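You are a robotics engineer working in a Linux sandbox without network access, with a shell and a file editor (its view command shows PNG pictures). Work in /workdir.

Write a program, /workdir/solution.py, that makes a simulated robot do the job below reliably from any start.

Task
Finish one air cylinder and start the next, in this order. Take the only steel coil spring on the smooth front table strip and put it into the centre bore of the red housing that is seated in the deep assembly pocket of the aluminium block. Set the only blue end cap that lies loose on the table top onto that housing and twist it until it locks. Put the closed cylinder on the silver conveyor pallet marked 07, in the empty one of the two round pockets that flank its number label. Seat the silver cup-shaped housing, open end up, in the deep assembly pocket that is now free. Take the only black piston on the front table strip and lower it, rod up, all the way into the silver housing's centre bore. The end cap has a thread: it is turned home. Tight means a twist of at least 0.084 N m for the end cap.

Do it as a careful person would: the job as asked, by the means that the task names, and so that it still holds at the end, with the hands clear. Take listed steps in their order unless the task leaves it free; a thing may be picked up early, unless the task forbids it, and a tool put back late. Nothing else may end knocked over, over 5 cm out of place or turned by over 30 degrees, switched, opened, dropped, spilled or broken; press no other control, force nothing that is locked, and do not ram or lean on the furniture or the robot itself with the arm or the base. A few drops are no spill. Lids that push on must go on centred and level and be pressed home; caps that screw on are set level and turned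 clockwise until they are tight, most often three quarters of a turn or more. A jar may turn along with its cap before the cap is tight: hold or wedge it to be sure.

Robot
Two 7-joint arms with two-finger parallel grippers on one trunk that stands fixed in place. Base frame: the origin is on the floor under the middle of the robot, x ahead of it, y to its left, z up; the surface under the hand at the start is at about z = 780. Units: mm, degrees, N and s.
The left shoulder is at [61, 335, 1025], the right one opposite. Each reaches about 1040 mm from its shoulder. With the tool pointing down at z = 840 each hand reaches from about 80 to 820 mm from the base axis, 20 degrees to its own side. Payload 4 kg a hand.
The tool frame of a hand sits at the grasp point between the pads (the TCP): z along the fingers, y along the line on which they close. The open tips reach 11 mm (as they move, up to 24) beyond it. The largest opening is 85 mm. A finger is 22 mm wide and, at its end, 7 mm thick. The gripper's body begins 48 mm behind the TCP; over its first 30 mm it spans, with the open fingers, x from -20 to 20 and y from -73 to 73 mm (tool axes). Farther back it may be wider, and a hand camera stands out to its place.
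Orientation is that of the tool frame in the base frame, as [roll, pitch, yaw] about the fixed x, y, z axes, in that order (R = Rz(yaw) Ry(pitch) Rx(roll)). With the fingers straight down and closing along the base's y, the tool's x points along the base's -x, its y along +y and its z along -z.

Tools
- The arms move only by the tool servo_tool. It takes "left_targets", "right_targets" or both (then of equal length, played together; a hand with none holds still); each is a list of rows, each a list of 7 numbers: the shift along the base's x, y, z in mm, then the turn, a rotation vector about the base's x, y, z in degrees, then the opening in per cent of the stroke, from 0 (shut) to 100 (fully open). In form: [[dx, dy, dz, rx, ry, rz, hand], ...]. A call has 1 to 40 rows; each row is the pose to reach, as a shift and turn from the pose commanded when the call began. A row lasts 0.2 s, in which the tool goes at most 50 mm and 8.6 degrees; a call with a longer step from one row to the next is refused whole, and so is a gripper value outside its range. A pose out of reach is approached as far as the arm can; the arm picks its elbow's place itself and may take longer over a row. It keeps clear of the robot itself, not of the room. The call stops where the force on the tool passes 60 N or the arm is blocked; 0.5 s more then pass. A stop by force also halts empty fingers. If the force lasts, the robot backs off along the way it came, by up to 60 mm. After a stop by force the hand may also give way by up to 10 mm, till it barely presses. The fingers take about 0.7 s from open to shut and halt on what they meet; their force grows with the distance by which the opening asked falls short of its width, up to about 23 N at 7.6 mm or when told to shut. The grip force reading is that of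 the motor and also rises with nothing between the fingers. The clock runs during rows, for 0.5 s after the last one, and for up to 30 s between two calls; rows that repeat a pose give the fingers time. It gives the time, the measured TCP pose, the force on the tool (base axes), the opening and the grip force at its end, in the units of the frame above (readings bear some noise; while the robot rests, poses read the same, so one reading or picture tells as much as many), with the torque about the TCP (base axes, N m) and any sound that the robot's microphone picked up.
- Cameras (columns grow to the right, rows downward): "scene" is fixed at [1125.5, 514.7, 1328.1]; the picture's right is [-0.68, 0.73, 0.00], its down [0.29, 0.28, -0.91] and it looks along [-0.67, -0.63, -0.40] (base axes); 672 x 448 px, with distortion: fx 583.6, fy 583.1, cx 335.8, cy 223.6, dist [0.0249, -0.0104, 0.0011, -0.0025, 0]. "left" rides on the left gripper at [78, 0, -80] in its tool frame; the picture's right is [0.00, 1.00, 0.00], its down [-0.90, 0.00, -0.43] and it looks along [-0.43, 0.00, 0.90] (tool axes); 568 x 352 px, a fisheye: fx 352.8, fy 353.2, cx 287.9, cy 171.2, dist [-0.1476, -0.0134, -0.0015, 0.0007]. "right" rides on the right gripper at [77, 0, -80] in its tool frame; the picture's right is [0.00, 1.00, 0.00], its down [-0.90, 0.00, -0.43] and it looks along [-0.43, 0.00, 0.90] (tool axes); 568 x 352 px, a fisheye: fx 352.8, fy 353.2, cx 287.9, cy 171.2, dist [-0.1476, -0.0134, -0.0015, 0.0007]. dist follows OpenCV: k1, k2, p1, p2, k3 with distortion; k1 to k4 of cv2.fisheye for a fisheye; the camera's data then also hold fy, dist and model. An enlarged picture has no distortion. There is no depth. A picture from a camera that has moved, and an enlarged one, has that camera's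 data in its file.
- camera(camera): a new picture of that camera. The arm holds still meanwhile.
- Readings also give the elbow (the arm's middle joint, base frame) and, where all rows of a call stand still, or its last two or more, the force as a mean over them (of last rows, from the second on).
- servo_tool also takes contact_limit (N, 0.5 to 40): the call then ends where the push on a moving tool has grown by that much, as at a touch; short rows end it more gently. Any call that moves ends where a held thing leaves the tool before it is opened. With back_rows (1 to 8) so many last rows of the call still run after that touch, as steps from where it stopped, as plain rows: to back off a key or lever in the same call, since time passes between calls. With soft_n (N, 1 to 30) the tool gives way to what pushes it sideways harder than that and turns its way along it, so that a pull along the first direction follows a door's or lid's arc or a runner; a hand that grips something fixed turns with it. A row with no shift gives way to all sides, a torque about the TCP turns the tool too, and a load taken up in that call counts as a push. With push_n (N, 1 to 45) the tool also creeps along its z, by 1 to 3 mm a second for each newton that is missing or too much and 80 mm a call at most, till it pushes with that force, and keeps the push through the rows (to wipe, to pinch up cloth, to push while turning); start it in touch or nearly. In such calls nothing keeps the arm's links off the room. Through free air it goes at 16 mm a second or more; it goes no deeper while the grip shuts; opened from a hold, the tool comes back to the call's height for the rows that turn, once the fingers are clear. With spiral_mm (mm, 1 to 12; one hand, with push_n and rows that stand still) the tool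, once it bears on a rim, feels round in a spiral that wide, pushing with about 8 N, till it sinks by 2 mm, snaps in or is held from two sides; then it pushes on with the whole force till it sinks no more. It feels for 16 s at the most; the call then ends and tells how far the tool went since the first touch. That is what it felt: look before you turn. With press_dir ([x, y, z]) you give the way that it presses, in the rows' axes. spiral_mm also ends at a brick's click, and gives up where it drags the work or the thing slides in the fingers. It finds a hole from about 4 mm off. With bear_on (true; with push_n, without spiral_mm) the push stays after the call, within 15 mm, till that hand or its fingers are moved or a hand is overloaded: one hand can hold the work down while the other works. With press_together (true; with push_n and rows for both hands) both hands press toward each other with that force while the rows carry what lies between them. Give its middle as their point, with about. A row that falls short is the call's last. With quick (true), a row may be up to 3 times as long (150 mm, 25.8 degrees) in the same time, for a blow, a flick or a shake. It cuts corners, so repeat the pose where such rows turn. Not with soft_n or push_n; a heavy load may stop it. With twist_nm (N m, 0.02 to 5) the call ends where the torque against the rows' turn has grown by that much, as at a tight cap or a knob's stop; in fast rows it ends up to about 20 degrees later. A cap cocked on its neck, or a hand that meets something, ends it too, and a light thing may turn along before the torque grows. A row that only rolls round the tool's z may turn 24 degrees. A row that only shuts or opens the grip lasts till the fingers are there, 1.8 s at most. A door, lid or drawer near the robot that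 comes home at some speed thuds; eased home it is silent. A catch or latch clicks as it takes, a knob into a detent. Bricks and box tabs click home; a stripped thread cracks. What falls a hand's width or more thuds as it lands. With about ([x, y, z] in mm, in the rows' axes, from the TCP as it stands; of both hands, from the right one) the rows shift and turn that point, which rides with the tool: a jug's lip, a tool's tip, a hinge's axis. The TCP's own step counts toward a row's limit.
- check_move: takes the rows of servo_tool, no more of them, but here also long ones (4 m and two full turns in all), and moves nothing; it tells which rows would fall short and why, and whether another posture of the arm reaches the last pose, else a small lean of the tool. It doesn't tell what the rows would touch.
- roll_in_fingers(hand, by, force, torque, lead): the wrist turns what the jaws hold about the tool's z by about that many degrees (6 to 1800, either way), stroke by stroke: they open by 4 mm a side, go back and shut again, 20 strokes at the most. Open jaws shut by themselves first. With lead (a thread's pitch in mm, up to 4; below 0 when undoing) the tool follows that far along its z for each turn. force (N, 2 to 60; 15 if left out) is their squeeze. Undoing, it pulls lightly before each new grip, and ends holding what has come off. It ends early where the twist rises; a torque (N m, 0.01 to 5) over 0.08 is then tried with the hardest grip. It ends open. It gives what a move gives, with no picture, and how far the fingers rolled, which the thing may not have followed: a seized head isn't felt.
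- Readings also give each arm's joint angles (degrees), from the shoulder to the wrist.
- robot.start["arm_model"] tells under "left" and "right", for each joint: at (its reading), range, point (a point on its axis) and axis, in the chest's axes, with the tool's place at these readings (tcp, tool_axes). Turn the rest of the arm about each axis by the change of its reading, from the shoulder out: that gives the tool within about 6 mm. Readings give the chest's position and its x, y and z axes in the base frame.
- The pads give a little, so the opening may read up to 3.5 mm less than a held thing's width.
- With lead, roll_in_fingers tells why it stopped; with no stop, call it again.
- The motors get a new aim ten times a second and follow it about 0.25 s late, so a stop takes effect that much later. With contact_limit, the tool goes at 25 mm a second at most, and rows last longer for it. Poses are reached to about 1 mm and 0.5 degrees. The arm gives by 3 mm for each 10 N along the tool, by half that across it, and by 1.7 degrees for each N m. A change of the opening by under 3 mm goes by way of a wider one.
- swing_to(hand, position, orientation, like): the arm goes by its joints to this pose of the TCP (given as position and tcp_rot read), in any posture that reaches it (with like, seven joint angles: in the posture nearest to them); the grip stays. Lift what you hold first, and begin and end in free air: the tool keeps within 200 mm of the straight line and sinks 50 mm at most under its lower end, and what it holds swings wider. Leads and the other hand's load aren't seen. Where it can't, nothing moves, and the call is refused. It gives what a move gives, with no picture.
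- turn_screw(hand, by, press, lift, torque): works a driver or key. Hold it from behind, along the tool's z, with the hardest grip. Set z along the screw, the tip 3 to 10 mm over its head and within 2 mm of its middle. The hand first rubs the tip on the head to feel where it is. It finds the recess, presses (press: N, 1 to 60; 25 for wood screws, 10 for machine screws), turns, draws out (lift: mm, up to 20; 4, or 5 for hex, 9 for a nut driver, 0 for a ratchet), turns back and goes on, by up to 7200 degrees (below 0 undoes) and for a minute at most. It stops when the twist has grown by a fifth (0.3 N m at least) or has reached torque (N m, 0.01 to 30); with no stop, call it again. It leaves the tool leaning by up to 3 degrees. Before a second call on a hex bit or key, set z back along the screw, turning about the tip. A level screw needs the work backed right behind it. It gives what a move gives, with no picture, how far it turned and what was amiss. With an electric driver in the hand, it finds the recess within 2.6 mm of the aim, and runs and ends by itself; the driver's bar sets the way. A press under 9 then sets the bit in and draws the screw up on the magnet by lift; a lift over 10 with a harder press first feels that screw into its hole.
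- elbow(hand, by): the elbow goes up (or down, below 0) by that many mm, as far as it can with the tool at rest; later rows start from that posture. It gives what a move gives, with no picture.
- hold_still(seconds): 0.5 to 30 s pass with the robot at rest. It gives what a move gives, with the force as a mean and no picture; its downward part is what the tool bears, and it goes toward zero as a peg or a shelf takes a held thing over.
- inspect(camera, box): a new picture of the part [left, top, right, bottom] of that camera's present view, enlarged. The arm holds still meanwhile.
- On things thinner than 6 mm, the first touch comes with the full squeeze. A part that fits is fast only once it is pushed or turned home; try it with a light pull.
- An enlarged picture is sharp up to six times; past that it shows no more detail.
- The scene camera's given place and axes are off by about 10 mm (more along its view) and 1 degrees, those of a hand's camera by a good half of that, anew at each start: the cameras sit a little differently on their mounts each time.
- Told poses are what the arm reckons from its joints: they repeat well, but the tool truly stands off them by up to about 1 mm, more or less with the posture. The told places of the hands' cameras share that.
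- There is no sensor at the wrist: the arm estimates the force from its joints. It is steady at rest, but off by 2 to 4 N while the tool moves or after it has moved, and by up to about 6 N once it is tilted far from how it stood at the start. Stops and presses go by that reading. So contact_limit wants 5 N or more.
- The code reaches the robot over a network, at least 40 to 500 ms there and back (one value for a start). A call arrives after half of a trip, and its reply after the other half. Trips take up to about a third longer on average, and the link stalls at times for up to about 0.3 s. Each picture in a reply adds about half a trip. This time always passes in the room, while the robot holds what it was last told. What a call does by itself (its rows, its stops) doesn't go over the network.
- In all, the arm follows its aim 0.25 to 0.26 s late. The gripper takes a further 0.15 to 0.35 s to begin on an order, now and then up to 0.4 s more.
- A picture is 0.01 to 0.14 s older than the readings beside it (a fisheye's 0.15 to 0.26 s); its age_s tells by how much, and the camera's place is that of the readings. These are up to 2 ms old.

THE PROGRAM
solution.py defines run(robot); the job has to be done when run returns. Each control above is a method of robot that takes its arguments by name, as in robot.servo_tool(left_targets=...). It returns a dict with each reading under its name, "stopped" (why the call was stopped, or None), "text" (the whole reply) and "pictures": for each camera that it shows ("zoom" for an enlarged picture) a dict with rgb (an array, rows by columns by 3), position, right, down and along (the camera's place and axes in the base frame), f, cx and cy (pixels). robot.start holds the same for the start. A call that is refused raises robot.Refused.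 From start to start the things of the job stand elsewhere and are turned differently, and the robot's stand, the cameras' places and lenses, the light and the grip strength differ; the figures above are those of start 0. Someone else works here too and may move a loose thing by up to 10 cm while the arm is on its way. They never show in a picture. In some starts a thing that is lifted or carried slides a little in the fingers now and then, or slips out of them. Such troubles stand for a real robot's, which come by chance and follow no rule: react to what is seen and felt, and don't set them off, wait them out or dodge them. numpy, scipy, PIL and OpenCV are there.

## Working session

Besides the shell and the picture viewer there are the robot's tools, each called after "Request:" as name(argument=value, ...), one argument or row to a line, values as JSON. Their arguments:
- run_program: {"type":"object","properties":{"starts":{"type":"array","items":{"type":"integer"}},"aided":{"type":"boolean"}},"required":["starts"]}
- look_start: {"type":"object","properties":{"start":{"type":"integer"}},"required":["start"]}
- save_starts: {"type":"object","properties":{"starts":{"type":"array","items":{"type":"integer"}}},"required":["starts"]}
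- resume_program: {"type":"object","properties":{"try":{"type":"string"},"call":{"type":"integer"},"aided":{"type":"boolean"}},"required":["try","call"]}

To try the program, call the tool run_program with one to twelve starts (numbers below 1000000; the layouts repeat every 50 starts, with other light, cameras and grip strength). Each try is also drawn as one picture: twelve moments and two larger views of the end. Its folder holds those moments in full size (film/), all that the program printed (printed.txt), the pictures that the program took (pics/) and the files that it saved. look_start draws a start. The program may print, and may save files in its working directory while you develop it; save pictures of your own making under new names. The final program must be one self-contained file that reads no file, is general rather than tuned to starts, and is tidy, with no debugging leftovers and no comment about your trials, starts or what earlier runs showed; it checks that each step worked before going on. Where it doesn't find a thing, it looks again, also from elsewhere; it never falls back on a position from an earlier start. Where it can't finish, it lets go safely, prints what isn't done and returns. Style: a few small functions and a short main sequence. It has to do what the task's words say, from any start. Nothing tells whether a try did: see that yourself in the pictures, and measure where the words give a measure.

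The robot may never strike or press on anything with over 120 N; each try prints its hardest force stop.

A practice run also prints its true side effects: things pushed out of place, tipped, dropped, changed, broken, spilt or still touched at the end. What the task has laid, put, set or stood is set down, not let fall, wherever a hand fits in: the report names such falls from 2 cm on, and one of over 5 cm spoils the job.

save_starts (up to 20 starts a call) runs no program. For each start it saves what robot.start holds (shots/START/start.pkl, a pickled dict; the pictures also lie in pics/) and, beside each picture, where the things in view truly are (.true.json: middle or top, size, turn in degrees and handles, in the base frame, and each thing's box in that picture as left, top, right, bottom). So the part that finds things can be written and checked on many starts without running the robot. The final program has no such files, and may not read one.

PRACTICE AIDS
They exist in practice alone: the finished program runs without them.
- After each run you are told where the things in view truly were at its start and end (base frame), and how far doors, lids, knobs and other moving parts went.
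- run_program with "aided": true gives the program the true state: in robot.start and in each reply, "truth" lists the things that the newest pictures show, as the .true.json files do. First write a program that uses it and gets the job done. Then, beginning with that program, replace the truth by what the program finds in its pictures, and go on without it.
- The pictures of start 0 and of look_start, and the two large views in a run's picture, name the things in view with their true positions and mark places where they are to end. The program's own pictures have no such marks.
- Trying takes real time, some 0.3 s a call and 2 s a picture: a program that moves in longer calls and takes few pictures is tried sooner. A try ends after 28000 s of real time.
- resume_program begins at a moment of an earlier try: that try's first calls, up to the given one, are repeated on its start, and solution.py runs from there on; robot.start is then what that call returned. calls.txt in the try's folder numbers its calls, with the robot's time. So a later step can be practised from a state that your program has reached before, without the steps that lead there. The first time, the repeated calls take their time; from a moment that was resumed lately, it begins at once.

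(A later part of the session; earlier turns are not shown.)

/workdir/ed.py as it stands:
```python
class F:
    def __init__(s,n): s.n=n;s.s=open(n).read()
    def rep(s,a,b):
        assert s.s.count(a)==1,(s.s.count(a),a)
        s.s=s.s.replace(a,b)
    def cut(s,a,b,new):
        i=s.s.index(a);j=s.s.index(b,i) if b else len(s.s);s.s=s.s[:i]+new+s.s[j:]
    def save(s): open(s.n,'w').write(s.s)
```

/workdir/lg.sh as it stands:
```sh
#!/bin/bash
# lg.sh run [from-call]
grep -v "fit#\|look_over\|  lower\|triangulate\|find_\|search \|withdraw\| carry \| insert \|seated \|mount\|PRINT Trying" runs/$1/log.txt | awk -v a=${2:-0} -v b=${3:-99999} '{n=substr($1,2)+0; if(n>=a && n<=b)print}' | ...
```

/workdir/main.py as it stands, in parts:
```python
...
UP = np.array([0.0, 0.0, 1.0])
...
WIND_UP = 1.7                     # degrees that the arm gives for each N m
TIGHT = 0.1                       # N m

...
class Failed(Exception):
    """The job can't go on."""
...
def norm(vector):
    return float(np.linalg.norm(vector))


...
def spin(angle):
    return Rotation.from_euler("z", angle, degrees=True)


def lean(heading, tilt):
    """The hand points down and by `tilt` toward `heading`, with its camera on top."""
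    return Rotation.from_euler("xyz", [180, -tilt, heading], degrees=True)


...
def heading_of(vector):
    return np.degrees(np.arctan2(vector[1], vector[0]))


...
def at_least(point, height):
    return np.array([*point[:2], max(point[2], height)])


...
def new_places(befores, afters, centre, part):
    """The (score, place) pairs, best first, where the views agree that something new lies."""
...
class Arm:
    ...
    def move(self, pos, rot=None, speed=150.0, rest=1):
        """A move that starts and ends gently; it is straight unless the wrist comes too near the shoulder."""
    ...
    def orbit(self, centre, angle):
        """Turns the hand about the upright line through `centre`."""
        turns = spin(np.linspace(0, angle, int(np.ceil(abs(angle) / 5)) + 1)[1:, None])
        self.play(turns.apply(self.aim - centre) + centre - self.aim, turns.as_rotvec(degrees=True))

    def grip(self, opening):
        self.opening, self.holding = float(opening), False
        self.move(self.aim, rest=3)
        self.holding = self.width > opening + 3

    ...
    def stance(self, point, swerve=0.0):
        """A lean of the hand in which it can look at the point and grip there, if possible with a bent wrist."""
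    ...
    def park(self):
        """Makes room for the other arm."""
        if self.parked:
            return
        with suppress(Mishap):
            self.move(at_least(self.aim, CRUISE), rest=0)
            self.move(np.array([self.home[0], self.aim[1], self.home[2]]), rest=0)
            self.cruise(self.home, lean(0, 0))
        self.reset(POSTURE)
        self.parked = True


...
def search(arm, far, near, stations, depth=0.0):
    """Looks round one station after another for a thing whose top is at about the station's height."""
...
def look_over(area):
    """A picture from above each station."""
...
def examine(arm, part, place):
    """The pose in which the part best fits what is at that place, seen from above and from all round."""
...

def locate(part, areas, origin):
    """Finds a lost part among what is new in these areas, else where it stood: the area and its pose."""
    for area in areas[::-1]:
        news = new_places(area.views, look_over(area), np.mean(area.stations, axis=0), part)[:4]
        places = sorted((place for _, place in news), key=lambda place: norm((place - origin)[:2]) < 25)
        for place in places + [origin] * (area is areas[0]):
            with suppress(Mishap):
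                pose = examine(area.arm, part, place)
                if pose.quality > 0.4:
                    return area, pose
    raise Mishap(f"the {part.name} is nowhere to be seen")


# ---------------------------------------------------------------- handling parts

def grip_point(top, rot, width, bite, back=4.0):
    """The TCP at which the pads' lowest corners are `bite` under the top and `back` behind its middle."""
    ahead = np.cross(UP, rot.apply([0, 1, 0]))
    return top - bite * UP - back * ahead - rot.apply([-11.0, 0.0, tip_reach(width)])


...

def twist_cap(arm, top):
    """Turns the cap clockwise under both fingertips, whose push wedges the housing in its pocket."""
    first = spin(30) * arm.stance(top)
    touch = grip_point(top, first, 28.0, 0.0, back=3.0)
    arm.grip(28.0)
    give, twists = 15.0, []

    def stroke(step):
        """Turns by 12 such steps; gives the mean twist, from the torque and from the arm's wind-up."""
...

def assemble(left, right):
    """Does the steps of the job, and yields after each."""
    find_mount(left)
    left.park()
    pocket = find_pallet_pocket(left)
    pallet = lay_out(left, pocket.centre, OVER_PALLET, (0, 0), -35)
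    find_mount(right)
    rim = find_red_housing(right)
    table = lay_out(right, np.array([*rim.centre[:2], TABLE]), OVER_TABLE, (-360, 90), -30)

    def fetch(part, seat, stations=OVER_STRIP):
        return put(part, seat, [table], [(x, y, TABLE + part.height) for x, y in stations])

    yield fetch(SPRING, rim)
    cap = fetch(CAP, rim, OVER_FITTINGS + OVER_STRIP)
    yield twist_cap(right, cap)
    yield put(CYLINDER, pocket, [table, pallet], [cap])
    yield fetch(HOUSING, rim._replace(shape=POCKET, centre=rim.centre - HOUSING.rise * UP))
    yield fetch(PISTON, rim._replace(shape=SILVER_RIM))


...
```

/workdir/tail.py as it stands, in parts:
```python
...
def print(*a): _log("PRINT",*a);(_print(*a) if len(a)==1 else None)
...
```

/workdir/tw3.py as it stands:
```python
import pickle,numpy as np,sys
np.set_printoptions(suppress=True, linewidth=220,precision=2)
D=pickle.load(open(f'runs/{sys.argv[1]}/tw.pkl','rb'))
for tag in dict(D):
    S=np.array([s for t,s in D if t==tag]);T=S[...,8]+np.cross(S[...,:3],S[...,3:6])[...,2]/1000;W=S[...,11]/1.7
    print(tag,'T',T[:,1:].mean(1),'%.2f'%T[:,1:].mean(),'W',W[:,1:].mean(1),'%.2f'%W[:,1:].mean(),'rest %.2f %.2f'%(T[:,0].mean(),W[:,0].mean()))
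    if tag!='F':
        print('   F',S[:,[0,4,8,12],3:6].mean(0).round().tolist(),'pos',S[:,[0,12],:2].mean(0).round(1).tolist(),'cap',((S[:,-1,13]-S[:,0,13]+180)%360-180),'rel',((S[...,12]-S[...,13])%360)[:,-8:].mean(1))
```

```bash
cd /workdir; python tw3.py 045_start7
```

```text
F T [0.04 0.06 0.17] 0.09 W [-0.09 -0.11 -0.05] -0.08 rest 0.19 -0.19
g4 T [0.09 0.15 0.2 ] 0.15 W [-0.09 -0.04 -0.07] -0.07 rest 0.24 -0.22
   F [[1.0, -2.0, 6.0], [2.0, -1.0, 5.0], [1.0, -2.0, 4.0], [1.0, -3.0, 6.0]] pos [[-2.4, -0.9], [-2.3, 1.4]] cap [-60. -57. -59.] rel [63.25 70.75 71.25]
g7 T [0.1  0.09] 0.10 W [-0.07 -0.12] -0.09 rest 0.20 -0.22
   F [[-0.0, -2.0, 8.0], [2.0, -1.0, 8.0], [2.0, -2.0, 9.0], [2.0, -3.0, 8.0]] pos [[-2.6, -0.2], [-2.1, 1.2]] cap [-59. -59.] rel [80.25 80.  ]
g11 T [0.11 0.14] 0.12 W [-0.04 -0.06] -0.05 rest 0.30 -0.19
   F [[0.0, -2.0, 13.0], [2.0, -1.0, 10.0], [3.0, -2.0, 12.0], [3.0, -3.0, 12.0]] pos [[-2.6, 0.3], [-1.3, 1.8]] cap [-59. -55.] rel [86.88 86.75]
g16 T [0.08 0.18] 0.13 W [-0.04 -0.07] -0.05 rest 0.29 -0.28
   F [[-2.0, -2.0, 18.0], [3.0, -2.0, 16.0], [2.0, -3.0, 15.0], [4.0, -4.0, 15.0]] pos [[-2.5, 1.0], [-0.8, 1.5]] cap [-59. -58.] rel [87.   86.75]
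g22 T [0.1  0.17] 0.14 W [-0.06 -0.02] -0.04 rest 0.18 -0.32
   F [[-3.0, -3.0, 23.0], [-0.0, -2.0, 23.0], [3.0, -2.0, 21.0], [3.0, -5.0, 20.0]] pos [[-2.8, 1.0], [-0.4, 2.6]] cap [-55. -58.] rel [86.75 86.88]
g28 T [0.16 0.09] 0.13 W [0.13 0.13] 0.13 rest 0.23 -0.18
   F [[-3.0, -4.0, 30.0], [-2.0, -2.0, 29.0], [-1.0, -3.0, 27.0], [1.0, -3.0, 27.0]] pos [[-2.9, -1.5], [-1.0, 1.2]] cap [-58. -56.] rel [87.   86.88]
g34 T [0.12 0.19] 0.16 W [0.23 0.23] 0.23 rest 0.33 -0.10
   F [[-5.0, -4.0, 37.0], [-7.0, -4.0, 36.0], [-5.0, -3.0, 34.0], [-2.0, -4.0, 34.0]] pos [[-2.8, -1.5], [-1.5, 0.9]] cap [-56. -56.] rel [86.88 86.88]
u5 T [0.19] 0.19 W [-0.08] -0.08 rest 0.18 0.04
   F [[2.0, -2.0, 9.0], [2.0, -2.0, 9.0], [2.0, -2.0, 8.0], [1.0, -2.0, 8.0]] pos [[-2.0, -2.8], [-0.2, -2.6]] cap [18.] rel [86.75]
u10 T [0.08] 0.08 W [-0.12] -0.12 rest 0.26 0.07
   F [[-1.0, -4.0, 12.0], [1.0, -1.0, 12.0], [0.0, -2.0, 13.0], [-2.0, -3.0, 12.0]] pos [[-1.8, -2.2], [-1.0, -3.0]] cap [17.] rel [78.88]
u16 T [0.2] 0.20 W [-0.06] -0.06 rest 0.12 0.08
   F [[-3.0, -2.0, 19.0], [-3.0, -3.0, 19.0], [-4.0, -2.0, 19.0], [-4.0, -4.0, 18.0]] pos [[-1.6, -2.7], [-1.1, -3.0]] cap [17.] rel [64.62]
u22 T [0.18] 0.18 W [-0.04] -0.04 rest -0.35 0.02
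   F [[-6.0, -1.0, 26.0], [-2.0, -2.0, 24.0], [-1.0, -3.0, 24.0], [-1.0, -2.0, 24.0]] pos [[-2.7, -0.9], [-1.0, -1.8]] cap [18.] rel [48.75]
u28 T [0.18] 0.18 W [-0.12] -0.12 rest 0.30 0.03
   F [[-5.0, -4.0, 29.0], [-6.0, -4.0, 30.0], [-5.0, -3.0, 29.0], [-4.0, -3.0, 28.0]] pos [[-3.1, -0.9], [-2.6, -1.1]] cap [18.] rel [30.5]
u34 T [0.16] 0.16 W [-0.27] -0.27 rest 0.39 -0.11
   F [[-7.0, -5.0, 36.0], [-7.0, -4.0, 36.0], [-7.0, -4.0, 37.0], [-8.0, -4.0, 37.0]] pos [[-3.5, -1.7], [-2.9, -2.9]] cap [18.] rel [15.88]
blk-8 T [0.09 0.12 0.1 ] 0.10 W [ 0.06 -0.12 -0.03] -0.03 rest 0.22 -0.04
   F [[1.0, -2.0, 1.0], [1.0, -2.0, 1.0], [1.0, -1.0, 0.0], [2.0, -1.0, 1.0]] pos [[-0.9, -2.7], [-0.9, -1.2]] cap [0. 0. 0.] rel [12. 11. 12.]
blk16 T [0.15 0.06 0.4 ] 0.20 W [0.16 0.01 0.19] 0.12 rest 0.23 -0.01
   F [[-3.0, -3.0, 19.0], [1.0, -1.0, 12.0], [2.0, -0.0, 6.0], [2.0, -0.0, 1.0]] pos [[-1.6, -1.7], [0.7, -1.6]] cap [0. 0. 0.] rel [12. 11. 12.]
blk33 T [0.39 0.36 0.22] 0.33 W [0.1  0.13 0.13] 0.12 rest 0.25 -0.12
   F [[-7.0, -4.0, 38.0], [2.0, -3.0, 31.0], [1.0, -0.0, 2.0], [1.0, -1.0, 3.0]] pos [[-2.3, -0.5], [6.7, -2.6]] cap [-5. -3. -1.] rel [11.25 11.88 11.  ]
```

```bash
cd /workdir; cat > e10.py <<'EOF'
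from ed import F
f=F('main.py')
f.cut("def twist_cap(","def assemble(",'''def stroke(arm, centre):
    """Turns a sixth of a turn clockwise; gives the mean twist, from the torque and from the arm's wind-up."""
    readings = []
    for _ in range(12):
        arm.orbit(centre, -5)
        readings.append(arm.moment[2] + np.cross(arm.aim - centre, arm.force)[2] / 1000)
        readings.append((arm.rot * arm.aim_rot.inv()).as_rotvec(degrees=True)[2] / WIND_UP)
    return np.mean(readings)


def twist_cap(arm, top):
    """Turns the cap clockwise under both fingertips, whose push wedges the housing in its pocket."""
    rot = spin(30) * arm.stance(top)
    touch = grip_point(top, rot, 28.0, 0.0, back=3.0)
    # The arm gives way outward as well as upward, so the push aims a little toward the shoulder.
    press = lean(heading_of(top - arm.shoulder), -10).apply(UP)
    arm.grip(28.0)
    arm.move(touch + 8 * UP, rot)
    give, twists = 15.0, []
    for count in range(12):
        free = stroke(arm, top)
        arm.move(touch + 8 * UP, rot)
        arm.move(touch + give * press, speed=30.0)
        twists.append(stroke(arm, top + give * press) - free)
        give = min(give + 32 - arm.force[2], 34)
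        arm.move(arm.pos + 8 * UP, speed=40.0)
        arm.move(touch + 8 * UP, rot)
        print("twist", give, np.round(twists, 2), round(free, 2))
        if count > 3 and np.mean(twists[-3:]) > TIGHT:
            return
    raise Failed("the end cap doesn't get tight")


''')
f.rep("TIGHT = 0.1                       # N m","TIGHT = 0.09                      # N m")
f.save()
EOF
python e10.py; cat main.py tail.py > solution.py; python -c "import solution"; grep POSTURE runs/041_start*/log.txt | cut -c1-170; ./lg.sh 041_start3 90 480
```

```text
runs/041_start0/log.txt:[38 t74]   POSTURE left [-152.  -35. -102.   76.  -34.   95.   45.] [500.1, 420.3, 1080.4] [179.8, -0.2, -0.2]
runs/041_start0/log.txt:[384 t577]   POSTURE left [-56.  -1. -40. 123. -66.  41.  96.] [500.0, 256.4, 1080.0] [179.9, -50.2, -34.5]
runs/041_start2/log.txt:[37 t79]   POSTURE left [-84.  -2. -75. 122. -66.  39.  94.] [499.6, 209.2, 1079.6] [179.9, -50.0, -37.4]
runs/041_start2/log.txt:[379 t590]   POSTURE left [-88.  -2. -78. 122. -66.  39.  94.] [500.0, 209.8, 1079.4] [179.9, -50.0, -37.3]
runs/041_start3/log.txt:[1 t6]   POSTURE right [117. -12.  89.  80.  12. 100. 154.] [382.6, -254.7, 1183.8] [-179.9, 0.2, 179.9]
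runs/041_start3/log.txt:[40 t88]   POSTURE left [-92.  -2. -74. 122. -66.  44.  97.] [499.7, 256.9, 1079.6] [-180.0, -49.8, -34.4]
runs/041_start3/log.txt:[701 t1323]   POSTURE left [-52.  -1. -36. 123. -65.  41.  95.] [499.8, 256.6, 1079.7] [-179.8, -50.0, -34.7]
runs/041_start7/log.txt:[1 t5]   POSTURE right [ 77. -10.  42.  76.   7. 111. 147.] [293.6, -234.8, 1245.6] [179.9, 0.1, -180.0]
runs/041_start7/log.txt:[37 t73]   POSTURE left [-80.   0. -72. 122. -64.  38.  93.] [500.2, 210.1, 1079.4] [-179.9, -50.0, -38.4]
[108 t204] pick spring right
[110 t210] reach_round [415.8 -49.6 812.6] [-180. -25. -2.] [415.7 -49.5 812.7]
[111 t212] grip (7.0,) pos [415.8 -49.6 812.6] F [ 1.9 -0.8 0.8] w 7.2 []
[112 t213] grip (7.0,) pos [415.8 -49.6 812.6] F [ 1.8 -0.7 0.6] w 7.2 []
[121 t233] recover spring
[153 t292] new [(0.63, array([479., -31., 785.]))]
[166 t311] pose#0 [477.7 -30.4 786.7] tilt 2 head 53 score 560.0 q 0.84 ([478.0, -30.0, 788.0], 0)
[168 t323] pick spring right
[170 t327] reach_round [473.6 -30.5 812.6] [180. -25. 6.] [473.8 -30.2 812.9]
[171 t330] grip (7.0,) pos [473.9 -30.1 812.8] F [ 1.9 -2.2 -0.2] w 14.8 ['coi 478,-30,789 y-94 t0']
[174 t338] !! ['row 14 (right hand): the held thing left the tool] [640.6, -162.5, 873.0] 
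[175 t340] grip (7.0,) pos [ 640.2 -162.2 872.7] F [ 1.2 -0.6 -0.5] w 6.4 []
[184 t359] recover spring
[216 t418] new [(0.8, array([ 453., -161., 785.])), (0.22, array([655., -15., 845.])), (0.21, array([ 721., -127., 785.]))]
[226 t438] pose#1 [ 450. -160. 786.1] tilt 86 head 115 score 185.3 q 0.48 ([450.0, -160.0, 787.0], 90)
[226 t438] stand_up spring
[230 t457] !! ['row 10 (right hand): the force on the tool changed by as much as was asked; the'] [448.4, -154.9, 829.6] 
[233 t463] !! ['row 10 (right hand): the force on the tool changed by as much as was asked; the'] [449.4, -160.7, 828.2] 
[236 t468] !! ['row 10 (right hand): the force on the tool changed by as much as was asked; the'] [446.0, -150.9, 828.1] 
[239 t474] reach_round [ 453.9 -168.2 805.8] [180. 0. 115.] [ 454.1 -168.2 805.2]
[240 t476] grip (0.0,) pos [ 454. -168.2 805.4] F [ 0.1 -1.3 0.3] w 14.8 ['coi 450,-161,788 y-156 t91']
[247 t497] grip (24.1,) pos [415.5 -52.4 802.8] F [ 1.7 -0.2 0.5] w 24.4 ['coi 423,-54,788 y103 t0']
[280 t562] new [(0.26, array([409., -61., 845.])), (0.22, array([657., -17., 845.])), (0.21, array([ 779., -111., 845.])), (0.2, array([ 693., -105., 795.]))]
[293 t583] pose#2 [673.4 -5. 822.7] tilt 86 head 1 score 131.1 q 0.33 ([423.0, -54.0, 788.0], 0)
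[306 t608] pose#3 [ 784.4 -116.4 822.4] tilt 94 head -91 score 236.5 q 0.45 ([834.0, -332.0, 806.0], 0)
[306 t608] stand_up spring
[309 t624] !! ['row 13 (right hand): the force on the tool changed by as much as was asked; the'] [779.9, -116.3, 852.5] 
[312 t630] !! ['row 13 (right hand): the force on the tool changed by as much as was asked; the'] [778.6, -116.0, 852.0] 
[315 t636] !! ['row 13 (right hand): the force on the tool changed by as much as was asked; the'] [788.2, -116.6, 855.4] 
[318 t643] !! ['row 13 (right hand): the force on the tool changed by as much as was asked; the'] [771.6, -116.1, 850.5] 
[324 t659] !! ['row 13 (right hand): the force on the tool changed by as much as was asked; the'] [778.4, -116.3, 851.9] 
[327 t665] !! ['row 13 (right hand): the force on the tool changed by as much as was asked; the'] [780.2, -116.4, 852.2] 
[327 t665] reach_round [ 779.1 -116.3 838.8] [-180. 18. 179.] [ 780.2 -116.4 852.2]
[328 t667] grip (0.0,) pos [ 779.5 -117.1 851.4] F [ 0.5 -2.1 -1.4] w 0.0 []
[329 t669] grip (0.0,) pos [ 779.5 -117.1 851.2] F [ 0.5 -2. -1.6] w 0.0 []
[367 t747] new [(0.25, array([423., -49., 785.])), (0.22, array([ 711., -281., 835.])), (0.21, array([657., -17., 845.])), (0.21, array([ 711., -177., 845.]))]
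[380 t768] pose#4 [ 720.8 -287.5 815.2] tilt 83 head 5 score 48.4 q 0.25 ([834.0, -332.0, 806.0], 0)
[393 t796] pose#5 [673.2 -4.7 822.7] tilt 96 head 178 score 129.9 q 0.33 ([423.0, -54.0, 788.0], 0)
[406 t823] pose#6 [ 712.8 -185.1 867.6] tilt 102 head -175 score -63.3 q 0.14 ([834.0, -332.0, 806.0], 0)
[417 t844] pose#7 [423. -54.3 786.7] tilt 2 head -32 score 402.1 q 0.78 ([423.0, -54.0, 788.0], 0)
[419 t852] pick spring right
[421 t858] reach_round [419.4 -56.2 812.6] [180. -25. 28.] [419.4 -56.7 812.9]
[422 t860] grip (7.0,) pos [419.6 -56.6 813.3] F [ 0.4 -2.1 0.3] w 14.8 ['coi 424,-55,789 y103 t1']
[425 t871] slide spring [ 0.7 -0.1 0.7] tilt 1
[431 t880] grip (22.0,) pos [ 790.6 -153. 859.1] F [ 1.4 -1.3 -0.2] w 22.0 ['coi 795,-153,822 y97 t0', 'cyl 795,-152,819 y-42 t0', 'pis 795,-151,820 y-92 t0']
[473 t955] pick end cap right
[475 t960] reach_round [ 684. -219.4 806. ] [180. -25. -10.] [ 684.4 -219. 806. ]
[476 t962] grip (32.0,) pos [ 684.4 -219.1 805.8] F [ 1. -1.8 0.1] w 39.3 ['end 688,-220,784 y-90 t0']
[478 t968] slide end cap [-0.5 0.4 -0.2] tilt 0
```

```bash
cd /workdir; cat > nv.py <<'EOF'
import re,glob,sys,numpy as np
for f in sorted(sum([glob.glob(f'runs/{p}/log.txt') for p in sys.argv[1:]],[])):
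    news=[];out=[];part=''
    for l in open(f):
        m=re.search(r'\] recover (.*)',l)
        if m: part=m.group(1).split()[-1][:3]
        if '  new ' in l: news=[(float(a),np.array([float(x) for x in b.split(',')])) for a,b in re.findall(r'\(([\d.]+), array\(\[([^\]]*)\]',l)]
        m=re.search(r'pose#(\d+) \[([^\]]*)\] tilt (\d+) .* q ([-\d.]+) \(\[([^\]]*)\], (\d+)',l)
        if m:
            c=np.array(m.group(2).split(),float);t=np.array(m.group(5).split(','),float)
            n=min(news,key=lambda n:np.linalg.norm((n[1]-c)[:2])) if news else None
            n=n[0] if n and np.linalg.norm((n[1]-c)[:2])<45 else 0
            ok=np.linalg.norm(c-t)<6
            out.append(f"{'T' if ok else 'f'}:{part} n{n} q{m.group(4)}"+(f" t{m.group(3)}/{m.group(6)}" if ok else ''))
    if out: print(f[5:-8],' | '.join(out))
EOF
python nv.py '02[89]*' '03*' '04*'
```

```text
028_start1 T: n0 q0.49 t80/74 | T: n0.44 q0.76 t15/15 | T: n0.86 q0.75 t1/0 | T: n0.65 q0.74 t170/180
028_start13 T: n0 q0.48 t90/90 | f: n0.34 q0.46 | T: n0.72 q0.81 t1/0 | T: n0.42 q0.65 t162/180
028_start2 T: n0.62 q0.77 t176/0 | T: n0.72 q0.74 t1/0 | T: n0.6 q0.71 t0/0 | T: n0.61 q0.71 t172/180
028_start3 T: n0.66 q0.79 t7/0 | T: n0.42 q0.56 t91/90 | T: n0.65 q0.67 t0/0 | T: n0.45 q0.77 t19/19
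028_start5 T: n0.72 q0.78 t7/0 | T: n0.7 q0.75 t1/0 | T: n0.84 q0.72 t108/108 | T: n0.4 q0.63 t173/180
028_start6 T: n0.27 q0.44 t86/90 | T: n0.44 q0.73 t48/47 | T: n0.67 q0.73 t1/0 | T: n0 q0.81 t6/0
028_start7 T: n0.82 q0.79 t177/0 | T: n0.27 q0.48 t92/90 | f: n0.38 q0.29 | T: n0.33 q0.68 t6/0
028_start8 T: n0 q0.48 t88/90 | T: n0.54 q0.64 t162/161
032_start1 f:hou n0.52 q0.75
032_start4 T:spr n0.45 q0.51 t89/90 | f:spr n0.66 q0.74 | f:pis n0.55 q0.34 | f:pis n0.42 q0.34 | f:pis n0.32 q0.22 | f:pis n0.31 q0.34 | f:pis n0 q0.00 | f:pis n0.55 q0.33 | f:pis n0.43 q0.34 | f:pis n0.31 q0.36 | f:pis n0.27 q0.21 | f:pis n0 q0.00 | f:pis n0.58 q0.33 | f:pis n0.4 q0.34 | f:pis n0.3 q0.35 | f:pis n0.27 q0.23 | f:pis n0 q0.01 | f:pis n0.56 q0.34 | f:pis n0.42 q0.34 | f:pis n0.3 q0.22 | f:pis n0.3 q0.35 | f:pis n0 q0.01 | f:pis n0.54 q0.34 | f:pis n0.41 q0.34 | f:pis n0.28 q0.34 | f:pis n0.27 q0.22 | f:pis n0 q0.00 | f:pis n0.56 q0.33 | f:pis n0.41 q0.34 | f:pis n0.31 q0.36 | f:pis n0.3 q0.22 | f:pis n0 q0.01 | f:pis n0.53 q0.33 | f:pis n0.42 q0.34 | f:pis n0.32 q0.35 | f:pis n0.3 q0.22 | f:pis n0 q0.00
032_start9 T:pis n0.66 q0.67 t109/109 | T:pis n0.78 q0.71 t110/108 | T:pis n0.33 q0.57 t0/0
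033_start7 T:pis n0.61 q0.67 t108/108 | f:pis n0.65 q0.80 | T:pis n0.68 q0.67 t109/108 | T:pis n0.67 q0.72 t109/109 | f:pis n0.65 q0.76 | T:pis n0.67 q0.72 t109/109
036_start7 T:pis n0.86 q0.70 t107/108 | T:pis n0.85 q0.68 t0/0
039_start0 T:cap n0.8 q0.68 t159/159 | T:cap n0.68 q0.86 t1/0 | T:cap n0.8 q0.80 t19/18 | T:cap n0.67 q0.82 t4/0 | T:cap n0.84 q0.81 t8/9 | T:cap n0.81 q0.82 t2/1 | T:cap n0.81 q0.79 t4/1 | T:cap n0.81 q0.80 t4/1 | T:cap n0.81 q0.82 t4/1
039_start3 T:spr n0.74 q0.79 t2/0
039_start4 T:pis n0.87 q0.74 t2/0
039_start5 T:spr n0.6 q0.83 t0/180 | T:spr n0.74 q0.80 t2/180 | T:pis n0.89 q0.70 t0/0
041_start3 T:spr n0.63 q0.84 t2/0 | T:spr n0.8 q0.48 t86/90 | f:spr n0.22 q0.33 | f:spr n0.21 q0.45 | f:spr n0.22 q0.25 | f:spr n0.21 q0.33 | f:spr n0.21 q0.14 | T:spr n0.25 q0.78 t2/0
```

```bash
cd /workdir; cat > e11.py <<'EOF'
from ed import F
f=F('main.py')
f.cut("def locate(","# ---------------------------------------------------------------- handling",'''def suspects(part, areas, origin):
    """Examines what is new in these areas, and the place where the part stood: (novelty, area, pose)."""
    for area in areas[::-1]:
        news = new_places(area.views, look_over(area), np.mean(area.stations, axis=0), part)[:4]
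        news = [(0.3 if norm((place - origin)[:2]) < 25 else score, place)
                for score, place in news + [(0.0, origin)] * (area is areas[0])]
        for score, place in sorted(news, key=lambda pair: -pair[0]):
            with suppress(Mishap):
                yield score, area, examine(area.arm, part, place)


def locate(part, areas, origin):
    """The area where a lost part lies, and its pose: the first sure match, else the best fair one."""
    for _ in range(2):
        fair = []
        for score, area, pose in suspects(part, areas, origin):
            if pose.quality > max(0.4, 0.85 - score):
                return area, pose
            if pose.quality > max(0.4, 0.68 - score):
                fair.append((area, pose))
        if fair:
            return max(fair, key=lambda pair: pair[1].quality)
    raise Failed(f"the {part.name} is lost and nowhere to be seen")


''')
f.rep("            self.move(np.array([self.home[0], self.aim[1], self.home[2]]), rest=0)\n","            self.move(at_least((self.aim + self.home) / 2, self.home[2]), rest=0)\n")
f.save()
EOF
python e11.py; cat main.py tail.py > solution.py; python -c "import solution"; ./lg.sh 032_start4 380 520 | tail -22
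```

```text
[404 t558] pick closed cylinder left
[406 t562] reach_round [781.5 -94.8 846.1] [180. -50. -31.] True [781.7 -94.9 845.2]
[407 t564] grip (32.0,) pos [781.6 -95. 846.4] F [-1.3 0.7 0. ] w 40.0 ['coi 795,-104,822 y-117 t0', 'cyl 794,-102,820 y-147 t0', 'end 794,-102,832 y107 t0', 'pis 794,-10
[410 t574] slide closed cylinder [-0.2 -0.4 -0.6] tilt 0
[416 t582] grip (47.0,) pos [769.2 270. 975.6] F [-2. 1.3 0.6] w 47.2 ['coi 782,261,951 y-117 t0', 'cyl 781,263,948 y-147 t0', 'end 781,263,961 y107 t0', 'pis 781,263,949
[455 t640] pick silver housing right
[457 t644] reach_round [ 431.4 -112.6 820. ] [180. -25. 11.] True [ 431.2 -113. 819.6]
[458 t645] grip (32.0,) pos [ 431.3 -113.1 819.9] F [-0.7 0.3 0.8] w 40.0 ['cyl 435,-112,792 y157 t0']
[461 t654] slide silver housing [ 0.6 0.1 -0.1] tilt 2
[468 t678] !! ['the right tool went since the first touch: [0.4, 0.7, -2.0]'] [791.8, -102.2, 845.0]
[469 t680] grip (47.0,) pos [ 791.8 -102.3 845. ] F [-1.1 -2.3 -0.3] w 47.2 ['cyl 794,-101,819 y165 t0']
[507 t728] pick piston right
[509 t732] reach_round [ 416.8 -185.1 817.7] [180. -25. -27.] True [ 416.1 -185.3 817.5]
[510 t734] grip (0.0,) pos [ 416.1 -185.4 817.6] F [-2.4 -1.4 -1.1] w 7.9 ['pis 420,-187,790 y-90 t0']
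[513 t743] slide piston [-0.3 -0.1 -0.4] tilt 2
[519 t752] !! ['the right tool went since the first touch: [0.4, 0.0, -14.5]', 'row 3 (right hand): it sank and bears again, or is held from two sides; the com'] [790.3, 
[520 t758] grip (15.0,) pos [ 790.6 -102.8 853.2] F [-0.8 -1.7 1.5] w 16.6 ['cyl 794,-102,819 y164 t0', 'pis 794,-102,820 y-44 t1']
```

Request:
run_program(
  starts=[7,8,10,12,13,14,15,16],
  aided=true,
)

```text
start 7: the program ran to its end; ended at 721 s after 498 calls; force stops 0; side effects: none; picture: runs/046_start7/film.png
truly, at the start (base frame, mm): coil spring middle [420.0, -120.0, 788.0], turned -90.0 degrees; housing in block top [794.0, -202.0, 810.0], turned -90.0 degrees; cylinder housing middle [794.0, -202.0, 819.0], turned -40.0 degrees; rear right pocket of pallet seven top [782.0, 163.0, 936.0], turned -90.0 degrees; cylinder housing middle [409.0, -183.0, 792.0], turned -49.0 degrees; deep assembly pocket top [794.0, -202.0, 807.0], turned -90.0 degrees; piston middle [403.0, -291.0, 790.0], turned -66.0 degrees; housing silver top [409.0, -183.0, 783.0], turned -160.0 degrees; cylinder housing middle [663.0, 163.0, 948.0], turned -35.0 degrees; conveyor pallet middle [715.0, 196.0, 922.0], turned -90.0 degrees
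truly, at the end (base frame, mm): housing in block top [781.0, 163.0, 939.0], turned 44.0 degrees; cylinder housing middle [781.0, 163.0, 948.0], turned 94.0 degrees; rear right pocket of pallet seven top [782.0, 163.0, 936.0], turned -90.0 degrees; cylinder housing middle [794.0, -202.0, 819.0], turned -12.0 degrees; deep assembly pocket top [794.0, -202.0, 807.0], turned -90.0 degrees; piston middle [794.0, -201.0, 820.0], turned 6.0 degrees; housing silver top [794.0, -202.0, 810.0], turned -123.0 degrees; relay middle [542.0, -523.0, 791.0], turned -87.0 degrees; three-pole terminal block middle [574.0, -562.0, 791.0], turned -87.0 degrees; circuit board middle [555.0, -560.0, 783.0], turned -87.0 degrees; cylinder housing middle [663.0, 163.0, 948.0], turned -35.0 degrees; capacitor middle [542.0, -598.0, 796.0], turned -87.0 degrees; conveyor pallet middle [715.0, 196.0, 922.0], turned -90.0 degrees; duct cover middle [747.0, -475.0, 809.0], turned -90.0 degrees; two-pole terminal block middle [580.0, -653.0, 787.0], turned -65.0 degrees; end cap middle [781.0, 163.0, 961.0], turned 7.0 degrees
truly, parts that move: conveyor clamp knob turns from 0 (shut) to 360 (open) degrees: 0 at the start, 0 to 0 on the way, 0 at the end; plate clamp knob turns from 0 (shut) to 360 (open) degrees: 0 at the start, 0 to 0 on the way, 0 at the end; spring slide slides from 0 (shut) to 80 (open) mm: 0 at the start, 0 to 0 on the way, 0 at the end; outer left cupboard door turns from 0 (shut) to 100 (open) degrees: 0 at the start, 0 to 0 on the way, 0 at the end

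start 8: the program ran to its end; ended at 724 s after 497 calls; force stops 0; side effects: none; picture: runs/046_start8/film.png
truly, at the start (base frame, mm): coil spring middle [436.0, 13.0, 788.0], turned -162.0 degrees; housing in block top [794.0, -102.0, 810.0], turned -90.0 degrees; cylinder housing middle [794.0, -102.0, 819.0], turned -40.0 degrees; rear right pocket of pallet seven top [782.0, 263.0, 936.0], turned -90.0 degrees; cylinder housing middle [437.0, -100.0, 792.0], turned -90.0 degrees; deep assembly pocket top [794.0, -102.0, 807.0], turned -90.0 degrees; piston middle [437.0, -200.0, 790.0], turned -90.0 degrees; housing silver top [437.0, -100.0, 783.0], turned 159.0 degrees; cylinder housing middle [663.0, 263.0, 948.0], turned -35.0 degrees; conveyor pallet middle [715.0, 296.0, 922.0], turned -90.0 degrees
truly, at the end (base frame, mm): housing in block top [781.0, 262.0, 939.0], turned 59.0 degrees; cylinder housing middle [781.0, 262.0, 948.0], turned 109.0 degrees; rear right pocket of pallet seven top [782.0, 262.0, 936.0], turned -90.0 degrees; cylinder housing middle [795.0, -103.0, 819.0], turned -64.0 degrees; deep assembly pocket top [794.0, -102.0, 807.0], turned -90.0 degrees; piston middle [795.0, -103.0, 820.0], turned -55.0 degrees; housing silver top [795.0, -103.0, 810.0], turned -175.0 degrees; cylinder housing middle [663.0, 263.0, 948.0], turned -35.0 degrees; relay middle [542.0, -423.0, 791.0], turned -87.0 degrees; conveyor pallet middle [715.0, 295.0, 922.0], turned -90.0 degrees; capacitor middle [542.0, -498.0, 796.0], turned -87.0 degrees; three-pole terminal block middle [574.0, -462.0, 791.0], turned -87.0 degrees; circuit board middle [555.0, -460.0, 783.0], turned -87.0 degrees; two-pole terminal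 block middle [580.0, -553.0, 787.0], turned -65.0 degrees; end cap middle [781.0, 262.0, 961.0], turned 13.0 degrees; duct cover middle [747.0, -375.0, 809.0], turned -90.0 degrees
truly, parts that move: conveyor clamp knob turns from 0 (shut) to 360 (open) degrees: 0 at the start, 0 to 0 on the way, 0 at the end; spring slide slides from 0 (shut) to 80 (open) mm: 0 at the start, 0 to 0 on the way, 0 at the end; plate clamp knob turns from 0 (shut) to 360 (open) degrees: 0 at the start, 0 to 0 on the way, 0 at the end; outer left cupboard door turns from 0 (shut) to 100 (open) degrees: 0 at the start, 0 to 0 on the way, 0 at the end

start 10: the program ran to its end; ended at 995 s after 619 calls; force stops 0; side effects: none; picture: runs/046_start10/film.png
truly, at the start (base frame, mm): coil spring middle [415.0, -45.0, 788.0], turned -102.0 degrees; housing in block top [794.0, -152.0, 810.0], turned -90.0 degrees; cylinder housing middle [794.0, -152.0, 819.0], turned -40.0 degrees; rear right pocket of pallet seven top [782.0, 213.0, 936.0], turned -90.0 degrees; cylinder housing middle [400.0, -165.0, 792.0], turned 69.0 degrees; deep assembly pocket top [794.0, -152.0, 807.0], turned -90.0 degrees; piston middle [416.0, -256.0, 790.0], turned 93.0 degrees; housing silver top [400.0, -165.0, 783.0], turned -42.0 degrees; cylinder housing middle [663.0, 213.0, 948.0], turned -35.0 degrees
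truly, at the end (base frame, mm): housing in block top [781.0, 213.0, 939.0], turned 58.0 degrees; cylinder housing middle [781.0, 213.0, 948.0], turned 108.0 degrees; rear right pocket of pallet seven top [782.0, 213.0, 936.0], turned -90.0 degrees; cylinder housing middle [794.0, -152.0, 819.0], turned 107.0 degrees; deep assembly pocket top [794.0, -152.0, 807.0], turned -90.0 degrees; piston middle [794.0, -152.0, 820.0], turned 172.0 degrees; housing silver top [794.0, -152.0, 810.0], turned -4.0 degrees; cylinder housing middle [662.0, 213.0, 948.0], turned -35.0 degrees; relay middle [542.0, -473.0, 791.0], turned -87.0 degrees; three-pole terminal block middle [574.0, -512.0, 791.0], turned -87.0 degrees; capacitor middle [542.0, -548.0, 796.0], turned -87.0 degrees; circuit board middle [555.0, -510.0, 783.0], turned -87.0 degrees; conveyor pallet middle [715.0, 246.0, 922.0], turned -90.0 degrees; two-pole terminal block middle [580.0, -603.0, 787.0], turned -65.0 degrees; duct cover middle [747.0, -424.0, 809.0], turned -90.0 degrees; end cap middle [781.0, 213.0, 961.0], turned 21.0 degrees
truly, parts that move: conveyor clamp knob turns from 0 (shut) to 360 (open) degrees: 0 at the start, 0 to 0 on the way, 0 at the end; spring slide slides from 0 (shut) to 80 (open) mm: 0 at the start, 0 to 0 on the way, 0 at the end; plate clamp knob turns from 0 (shut) to 360 (open) degrees: 0 at the start, 0 to 0 on the way, 0 at the end; outer left cupboard door turns from 0 (shut) to 100 (open) degrees: 0 at the start, 0 to 0 on the way, 0 at the end
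Trying again: the fingers missed the spring.
Trying again: the fingers find no room.

start 12: the program ran to its end; ended at 709 s after 494 calls; force stops 0; side effects: none; picture: runs/046_start12/film.png
truly, at the start (base frame, mm): coil spring middle [451.0, -50.0, 788.0], turned -90.0 degrees; housing in block top [844.0, -152.0, 810.0], turned -90.0 degrees; cylinder housing middle [844.0, -152.0, 819.0], turned -40.0 degrees; rear right pocket of pallet seven top [832.0, 213.0, 936.0], turned -90.0 degrees; cylinder housing middle [468.0, -134.0, 792.0], turned 158.0 degrees; deep assembly pocket top [844.0, -152.0, 807.0], turned -90.0 degrees; piston middle [472.0, -223.0, 790.0], turned -8.0 degrees; housing silver top [468.0, -134.0, 783.0], turned 47.0 degrees; cylinder housing middle [713.0, 213.0, 948.0], turned -35.0 degrees
truly, at the end (base frame, mm): housing in block top [832.0, 213.0, 939.0], turned 45.0 degrees; cylinder housing middle [832.0, 213.0, 948.0], turned 95.0 degrees; rear right pocket of pallet seven top [832.0, 213.0, 936.0], turned -90.0 degrees; cylinder housing middle [845.0, -153.0, 819.0], turned -176.0 degrees; deep assembly pocket top [844.0, -152.0, 807.0], turned -90.0 degrees; piston middle [844.0, -153.0, 820.0], turned 28.0 degrees; housing silver top [845.0, -153.0, 810.0], turned 73.0 degrees; relay middle [592.0, -473.0, 791.0], turned -87.0 degrees; capacitor middle [592.0, -548.0, 796.0], turned -87.0 degrees; circuit board middle [605.0, -510.0, 783.0], turned -87.0 degrees; three-pole terminal block middle [624.0, -512.0, 791.0], turned -87.0 degrees; cylinder housing middle [713.0, 213.0, 948.0], turned -35.0 degrees; conveyor pallet middle [765.0, 246.0, 922.0], turned -90.0 degrees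; two-pole terminal block middle [630.0, -603.0, 787.0], turned -65.0 degrees; duct cover middle [797.0, -425.0, 809.0], turned -90.0 degrees; end cap middle [832.0, 213.0, 961.0], turned -12.0 degrees
truly, parts that move: conveyor clamp knob turns from 0 (shut) to 360 (open) degrees: 0 at the start, 0 to 0 on the way, 0 at the end; plate clamp knob turns from 0 (shut) to 360 (open) degrees: 0 at the start, 0 to 0 on the way, 0 at the end; spring slide slides from 0 (shut) to 80 (open) mm: 0 at the start, 0 to 0 on the way, 0 at the end; outer left cupboard door turns from 0 (shut) to 100 (open) degrees: 0 at the start, 0 to 0 on the way, 0 at the end

start 13: the program ran to its end; ended at 366 s after 211 calls; force stops 0; side effects: none; picture: runs/046_start13/film.png
truly, at the start (base frame, mm): coil spring middle [470.0, -35.0, 788.0], turned -90.0 degrees; housing in block top [844.0, -152.0, 810.0], turned -90.0 degrees; cylinder housing middle [844.0, -152.0, 819.0], turned -40.0 degrees; rear right pocket of pallet seven top [832.0, 213.0, 936.0], turned -90.0 degrees; cylinder housing middle [470.0, -135.0, 792.0], turned -90.0 degrees; deep assembly pocket top [844.0, -152.0, 807.0], turned -90.0 degrees; piston middle [483.0, -189.0, 790.0], turned 99.0 degrees; housing silver top [470.0, -135.0, 783.0], turned 159.0 degrees; cylinder housing middle [713.0, 213.0, 948.0], turned -35.0 degrees
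truly, at the end (base frame, mm): coil spring middle [602.0, 17.0, 788.0], turned 96.0 degrees; housing in block top [844.0, -152.0, 810.0], turned -90.0 degrees; cylinder housing middle [844.0, -152.0, 819.0], turned -40.0 degrees; rear right pocket of pallet seven top [832.0, 213.0, 936.0], turned -90.0 degrees; cylinder housing middle [470.0, -135.0, 792.0], turned -90.0 degrees; deep assembly pocket top [844.0, -152.0, 807.0], turned -90.0 degrees; piston middle [483.0, -189.0, 790.0], turned 99.0 degrees; housing silver top [470.0, -135.0, 783.0], turned 159.0 degrees; relay middle [592.0, -473.0, 791.0], turned -87.0 degrees; capacitor middle [592.0, -548.0, 796.0], turned -87.0 degrees; cylinder housing middle [713.0, 213.0, 948.0], turned -35.0 degrees; circuit board middle [605.0, -510.0, 783.0], turned -87.0 degrees; three-pole terminal block middle [624.0, -512.0, 791.0], turned -87.0 degrees; conveyor pallet middle [765.0, 246.0, 922.0], turned -90.0 degrees; two-pole terminal block middle [630.0, -603.0, 787.0], turned -65.0 degrees; duct cover middle [797.0, -425.0, 809.0], turned -90.0 degrees
truly, parts that move: conveyor clamp knob turns from 0 (shut) to 360 (open) degrees: 0 at the start, 0 to 0 on the way, 0 at the end; plate clamp knob turns from 0 (shut) to 360 (open) degrees: 0 at the start, 0 to 0 on the way, 0 at the end; spring slide slides from 0 (shut) to 80 (open) mm: 0 at the start, 0 to 0 on the way, 0 at the end; outer left cupboard door turns from 0 (shut) to 100 (open) degrees: 0 at the start, 0 to 0 on the way, 0 at the end
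Trying again: stopped in row 11 (right hand): the held thing left the tool.
Stopped: the spring is lost and nowhere to be seen. Not done: spring into the red housing; end cap on and tight; cylinder onto pallet 07; silver housing into the block; piston into the silver housing.

start 14: the program ran to its end; ended at 1102 s after 693 calls; force stops 0; side effects: none; picture: runs/046_start14/film.png
truly, at the start (base frame, mm): coil spring middle [420.0, -31.0, 788.0], turned -90.0 degrees; housing in block top [794.0, -152.0, 810.0], turned -90.0 degrees; cylinder housing middle [794.0, -152.0, 819.0], turned -40.0 degrees; rear right pocket of pallet seven top [782.0, 213.0, 936.0], turned -90.0 degrees; cylinder housing middle [420.0, -131.0, 792.0], turned -90.0 degrees; deep assembly pocket top [794.0, -152.0, 807.0], turned -90.0 degrees; piston middle [432.0, -203.0, 790.0], turned 145.0 degrees; housing silver top [420.0, -131.0, 783.0], turned 159.0 degrees; cylinder housing middle [663.0, 213.0, 948.0], turned -35.0 degrees; conveyor pallet middle [715.0, 246.0, 922.0], turned -90.0 degrees
truly, at the end (base frame, mm): housing in block top [782.0, 213.0, 939.0], turned 73.0 degrees; cylinder housing middle [782.0, 213.0, 948.0], turned 123.0 degrees; rear right pocket of pallet seven top [782.0, 213.0, 936.0], turned -90.0 degrees; cylinder housing middle [794.0, -152.0, 819.0], turned -38.0 degrees; deep assembly pocket top [794.0, -152.0, 807.0], turned -90.0 degrees; piston middle [794.0, -152.0, 820.0], turned -145.0 degrees; housing silver top [794.0, -152.0, 810.0], turned -149.0 degrees; cylinder housing middle [663.0, 213.0, 948.0], turned -35.0 degrees; relay middle [542.0, -473.0, 791.0], turned -87.0 degrees; three-pole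 terminal block middle [574.0, -512.0, 791.0], turned -87.0 degrees; capacitor middle [542.0, -548.0, 796.0], turned -87.0 degrees; circuit board middle [555.0, -510.0, 783.0], turned -87.0 degrees; conveyor pallet middle [715.0, 246.0, 922.0], turned -90.0 degrees; two-pole terminal block middle [580.0, -603.0, 787.0], turned -65.0 degrees; duct cover middle [747.0, -425.0, 809.0], turned -90.0 degrees; end cap middle [782.0, 213.0, 961.0], turned 37.0 degrees
truly, parts that move: conveyor clamp knob turns from 0 (shut) to 360 (open) degrees: 0 at the start, 0 to 0 on the way, 0 at the end; spring slide slides from 0 (shut) to 80 (open) mm: 0 at the start, 0 to 0 on the way, 0 at the end; plate clamp knob turns from 0 (shut) to 360 (open) degrees: 0 at the start, 0 to 0 on the way, 0 at the end; outer left cupboard door turns from 0 (shut) to 100 (open) degrees: 0 at the start, 0 to 0 on the way, 0 at the end
Trying again: the fingers missed the spring.
Trying again: stopped in row 13 (right hand): the held thing left the tool.
Trying again: stopped in row 15 (right hand): the held thing left the tool.

start 15: the program ran to its end; ended at 526 s after 284 calls; force stops 0; side effects: none; picture: runs/046_start15/film.png
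truly, at the start (base frame, mm): coil spring middle [458.0, -3.0, 788.0], turned -55.0 degrees; housing in block top [844.0, -102.0, 810.0], turned -90.0 degrees; cylinder housing middle [844.0, -102.0, 819.0], turned -40.0 degrees; rear right pocket of pallet seven top [832.0, 263.0, 936.0], turned -90.0 degrees; cylinder housing middle [456.0, -101.0, 792.0], turned 94.0 degrees; deep assembly pocket top [844.0, -102.0, 807.0], turned -90.0 degrees; piston middle [455.0, -154.0, 790.0], turned 107.0 degrees; housing silver top [456.0, -101.0, 783.0], turned -17.0 degrees
truly, at the end (base frame, mm): housing in block top [807.0, -115.0, 820.0], turned -79.0 degrees; cylinder housing middle [805.0, -115.0, 829.0], turned -30.0 degrees; rear right pocket of pallet seven top [832.0, 263.0, 936.0], turned -90.0 degrees; cylinder housing middle [456.0, -101.0, 792.0], turned 94.0 degrees; deep assembly pocket top [844.0, -102.0, 807.0], turned -90.0 degrees; piston middle [455.0, -154.0, 790.0], turned 107.0 degrees; housing silver top [456.0, -101.0, 783.0], turned -17.0 degrees; cylinder housing middle [713.0, 263.0, 948.0], turned -35.0 degrees; relay middle [592.0, -423.0, 791.0], turned -87.0 degrees; capacitor middle [592.0, -498.0, 796.0], turned -87.0 degrees; three-pole terminal block middle [624.0, -462.0, 791.0], turned -87.0 degrees; circuit board middle [605.0, -460.0, 783.0], turned -87.0 degrees; conveyor pallet middle [765.0, 296.0, 922.0], turned -90.0 degrees; two-pole terminal block middle [630.0, -553.0, 787.0], turned -65.0 degrees; duct cover middle [797.0, -375.0, 809.0], turned -90.0 degrees; plug-in relay middle [652.0, -656.0, 789.0], turned -70.0 degrees
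truly, parts that move: conveyor clamp knob turns from 0 (shut) to 360 (open) degrees: 0 at the start, 0 to 0 on the way, 0 at the end; plate clamp knob turns from 0 (shut) to 360 (open) degrees: 0 at the start, 0 to 0 on the way, 0 at the end; spring slide slides from 0 (shut) to 80 (open) mm: 0 at the start, 0 to 0 on the way, 0 at the end; outer left cupboard door turns from 0 (shut) to 100 (open) degrees: 0 at the start, 0 to 0 on the way, 0 at the end
Trying again: stopped in row 3 (right hand): the held thing left the tool.
Stopped: the seat at [ 844. -103.  832.] is not to be seen. Not done: end cap on and tight; cylinder onto pallet 07; silver housing into the block; piston into the silver housing.

start 16: the program ran to its end; ended at 955 s after 497 calls; force stops 0; side effects: none; picture: runs/046_start16/film.png
truly, at the start (base frame, mm): coil spring middle [420.0, -115.0, 788.0], turned -90.0 degrees; housing in block top [794.0, -202.0, 810.0], turned -90.0 degrees; cylinder housing middle [794.0, -202.0, 819.0], turned -40.0 degrees; rear right pocket of pallet seven top [782.0, 163.0, 936.0], turned -90.0 degrees; cylinder housing middle [400.0, -201.0, 792.0], turned -57.0 degrees; deep assembly pocket top [794.0, -202.0, 807.0], turned -90.0 degrees; piston middle [402.0, -289.0, 790.0], turned -156.0 degrees; housing silver top [400.0, -201.0, 783.0], turned -168.0 degrees; cylinder housing middle [663.0, 163.0, 948.0], turned -35.0 degrees
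truly, at the end (base frame, mm): housing in block top [781.0, 163.0, 939.0], turned 45.0 degrees; cylinder housing middle [781.0, 163.0, 948.0], turned 95.0 degrees; rear right pocket of pallet seven top [782.0, 163.0, 936.0], turned -90.0 degrees; cylinder housing middle [794.0, -202.0, 819.0], turned -18.0 degrees; deep assembly pocket top [794.0, -202.0, 807.0], turned -90.0 degrees; piston middle [793.0, -202.0, 820.0], turned -99.0 degrees; housing silver top [794.0, -202.0, 810.0], turned -129.0 degrees; relay middle [542.0, -523.0, 791.0], turned -87.0 degrees; three-pole terminal block middle [574.0, -562.0, 791.0], turned -87.0 degrees; circuit board middle [555.0, -560.0, 783.0], turned -87.0 degrees; cylinder housing middle [663.0, 163.0, 948.0], turned -35.0 degrees; capacitor middle [542.0, -598.0, 796.0], turned -87.0 degrees; conveyor pallet middle [715.0, 196.0, 922.0], turned -90.0 degrees; duct cover middle [747.0, -475.0, 809.0], turned -90.0 degrees; two-pole terminal block middle [580.0, -653.0, 787.0], turned -65.0 degrees; end cap middle [781.0, 163.0, 961.0], turned 9.0 degrees
truly, parts that move: conveyor clamp knob turns from 0 (shut) to 360 (open) degrees: 0 at the start, 0 to 0 on the way, 0 at the end; plate clamp knob turns from 0 (shut) to 360 (open) degrees: 0 at the start, 0 to 0 on the way, 0 at the end; spring slide slides from 0 (shut) to 80 (open) mm: 0 at the start, 0 to 0 on the way, 0 at the end
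```

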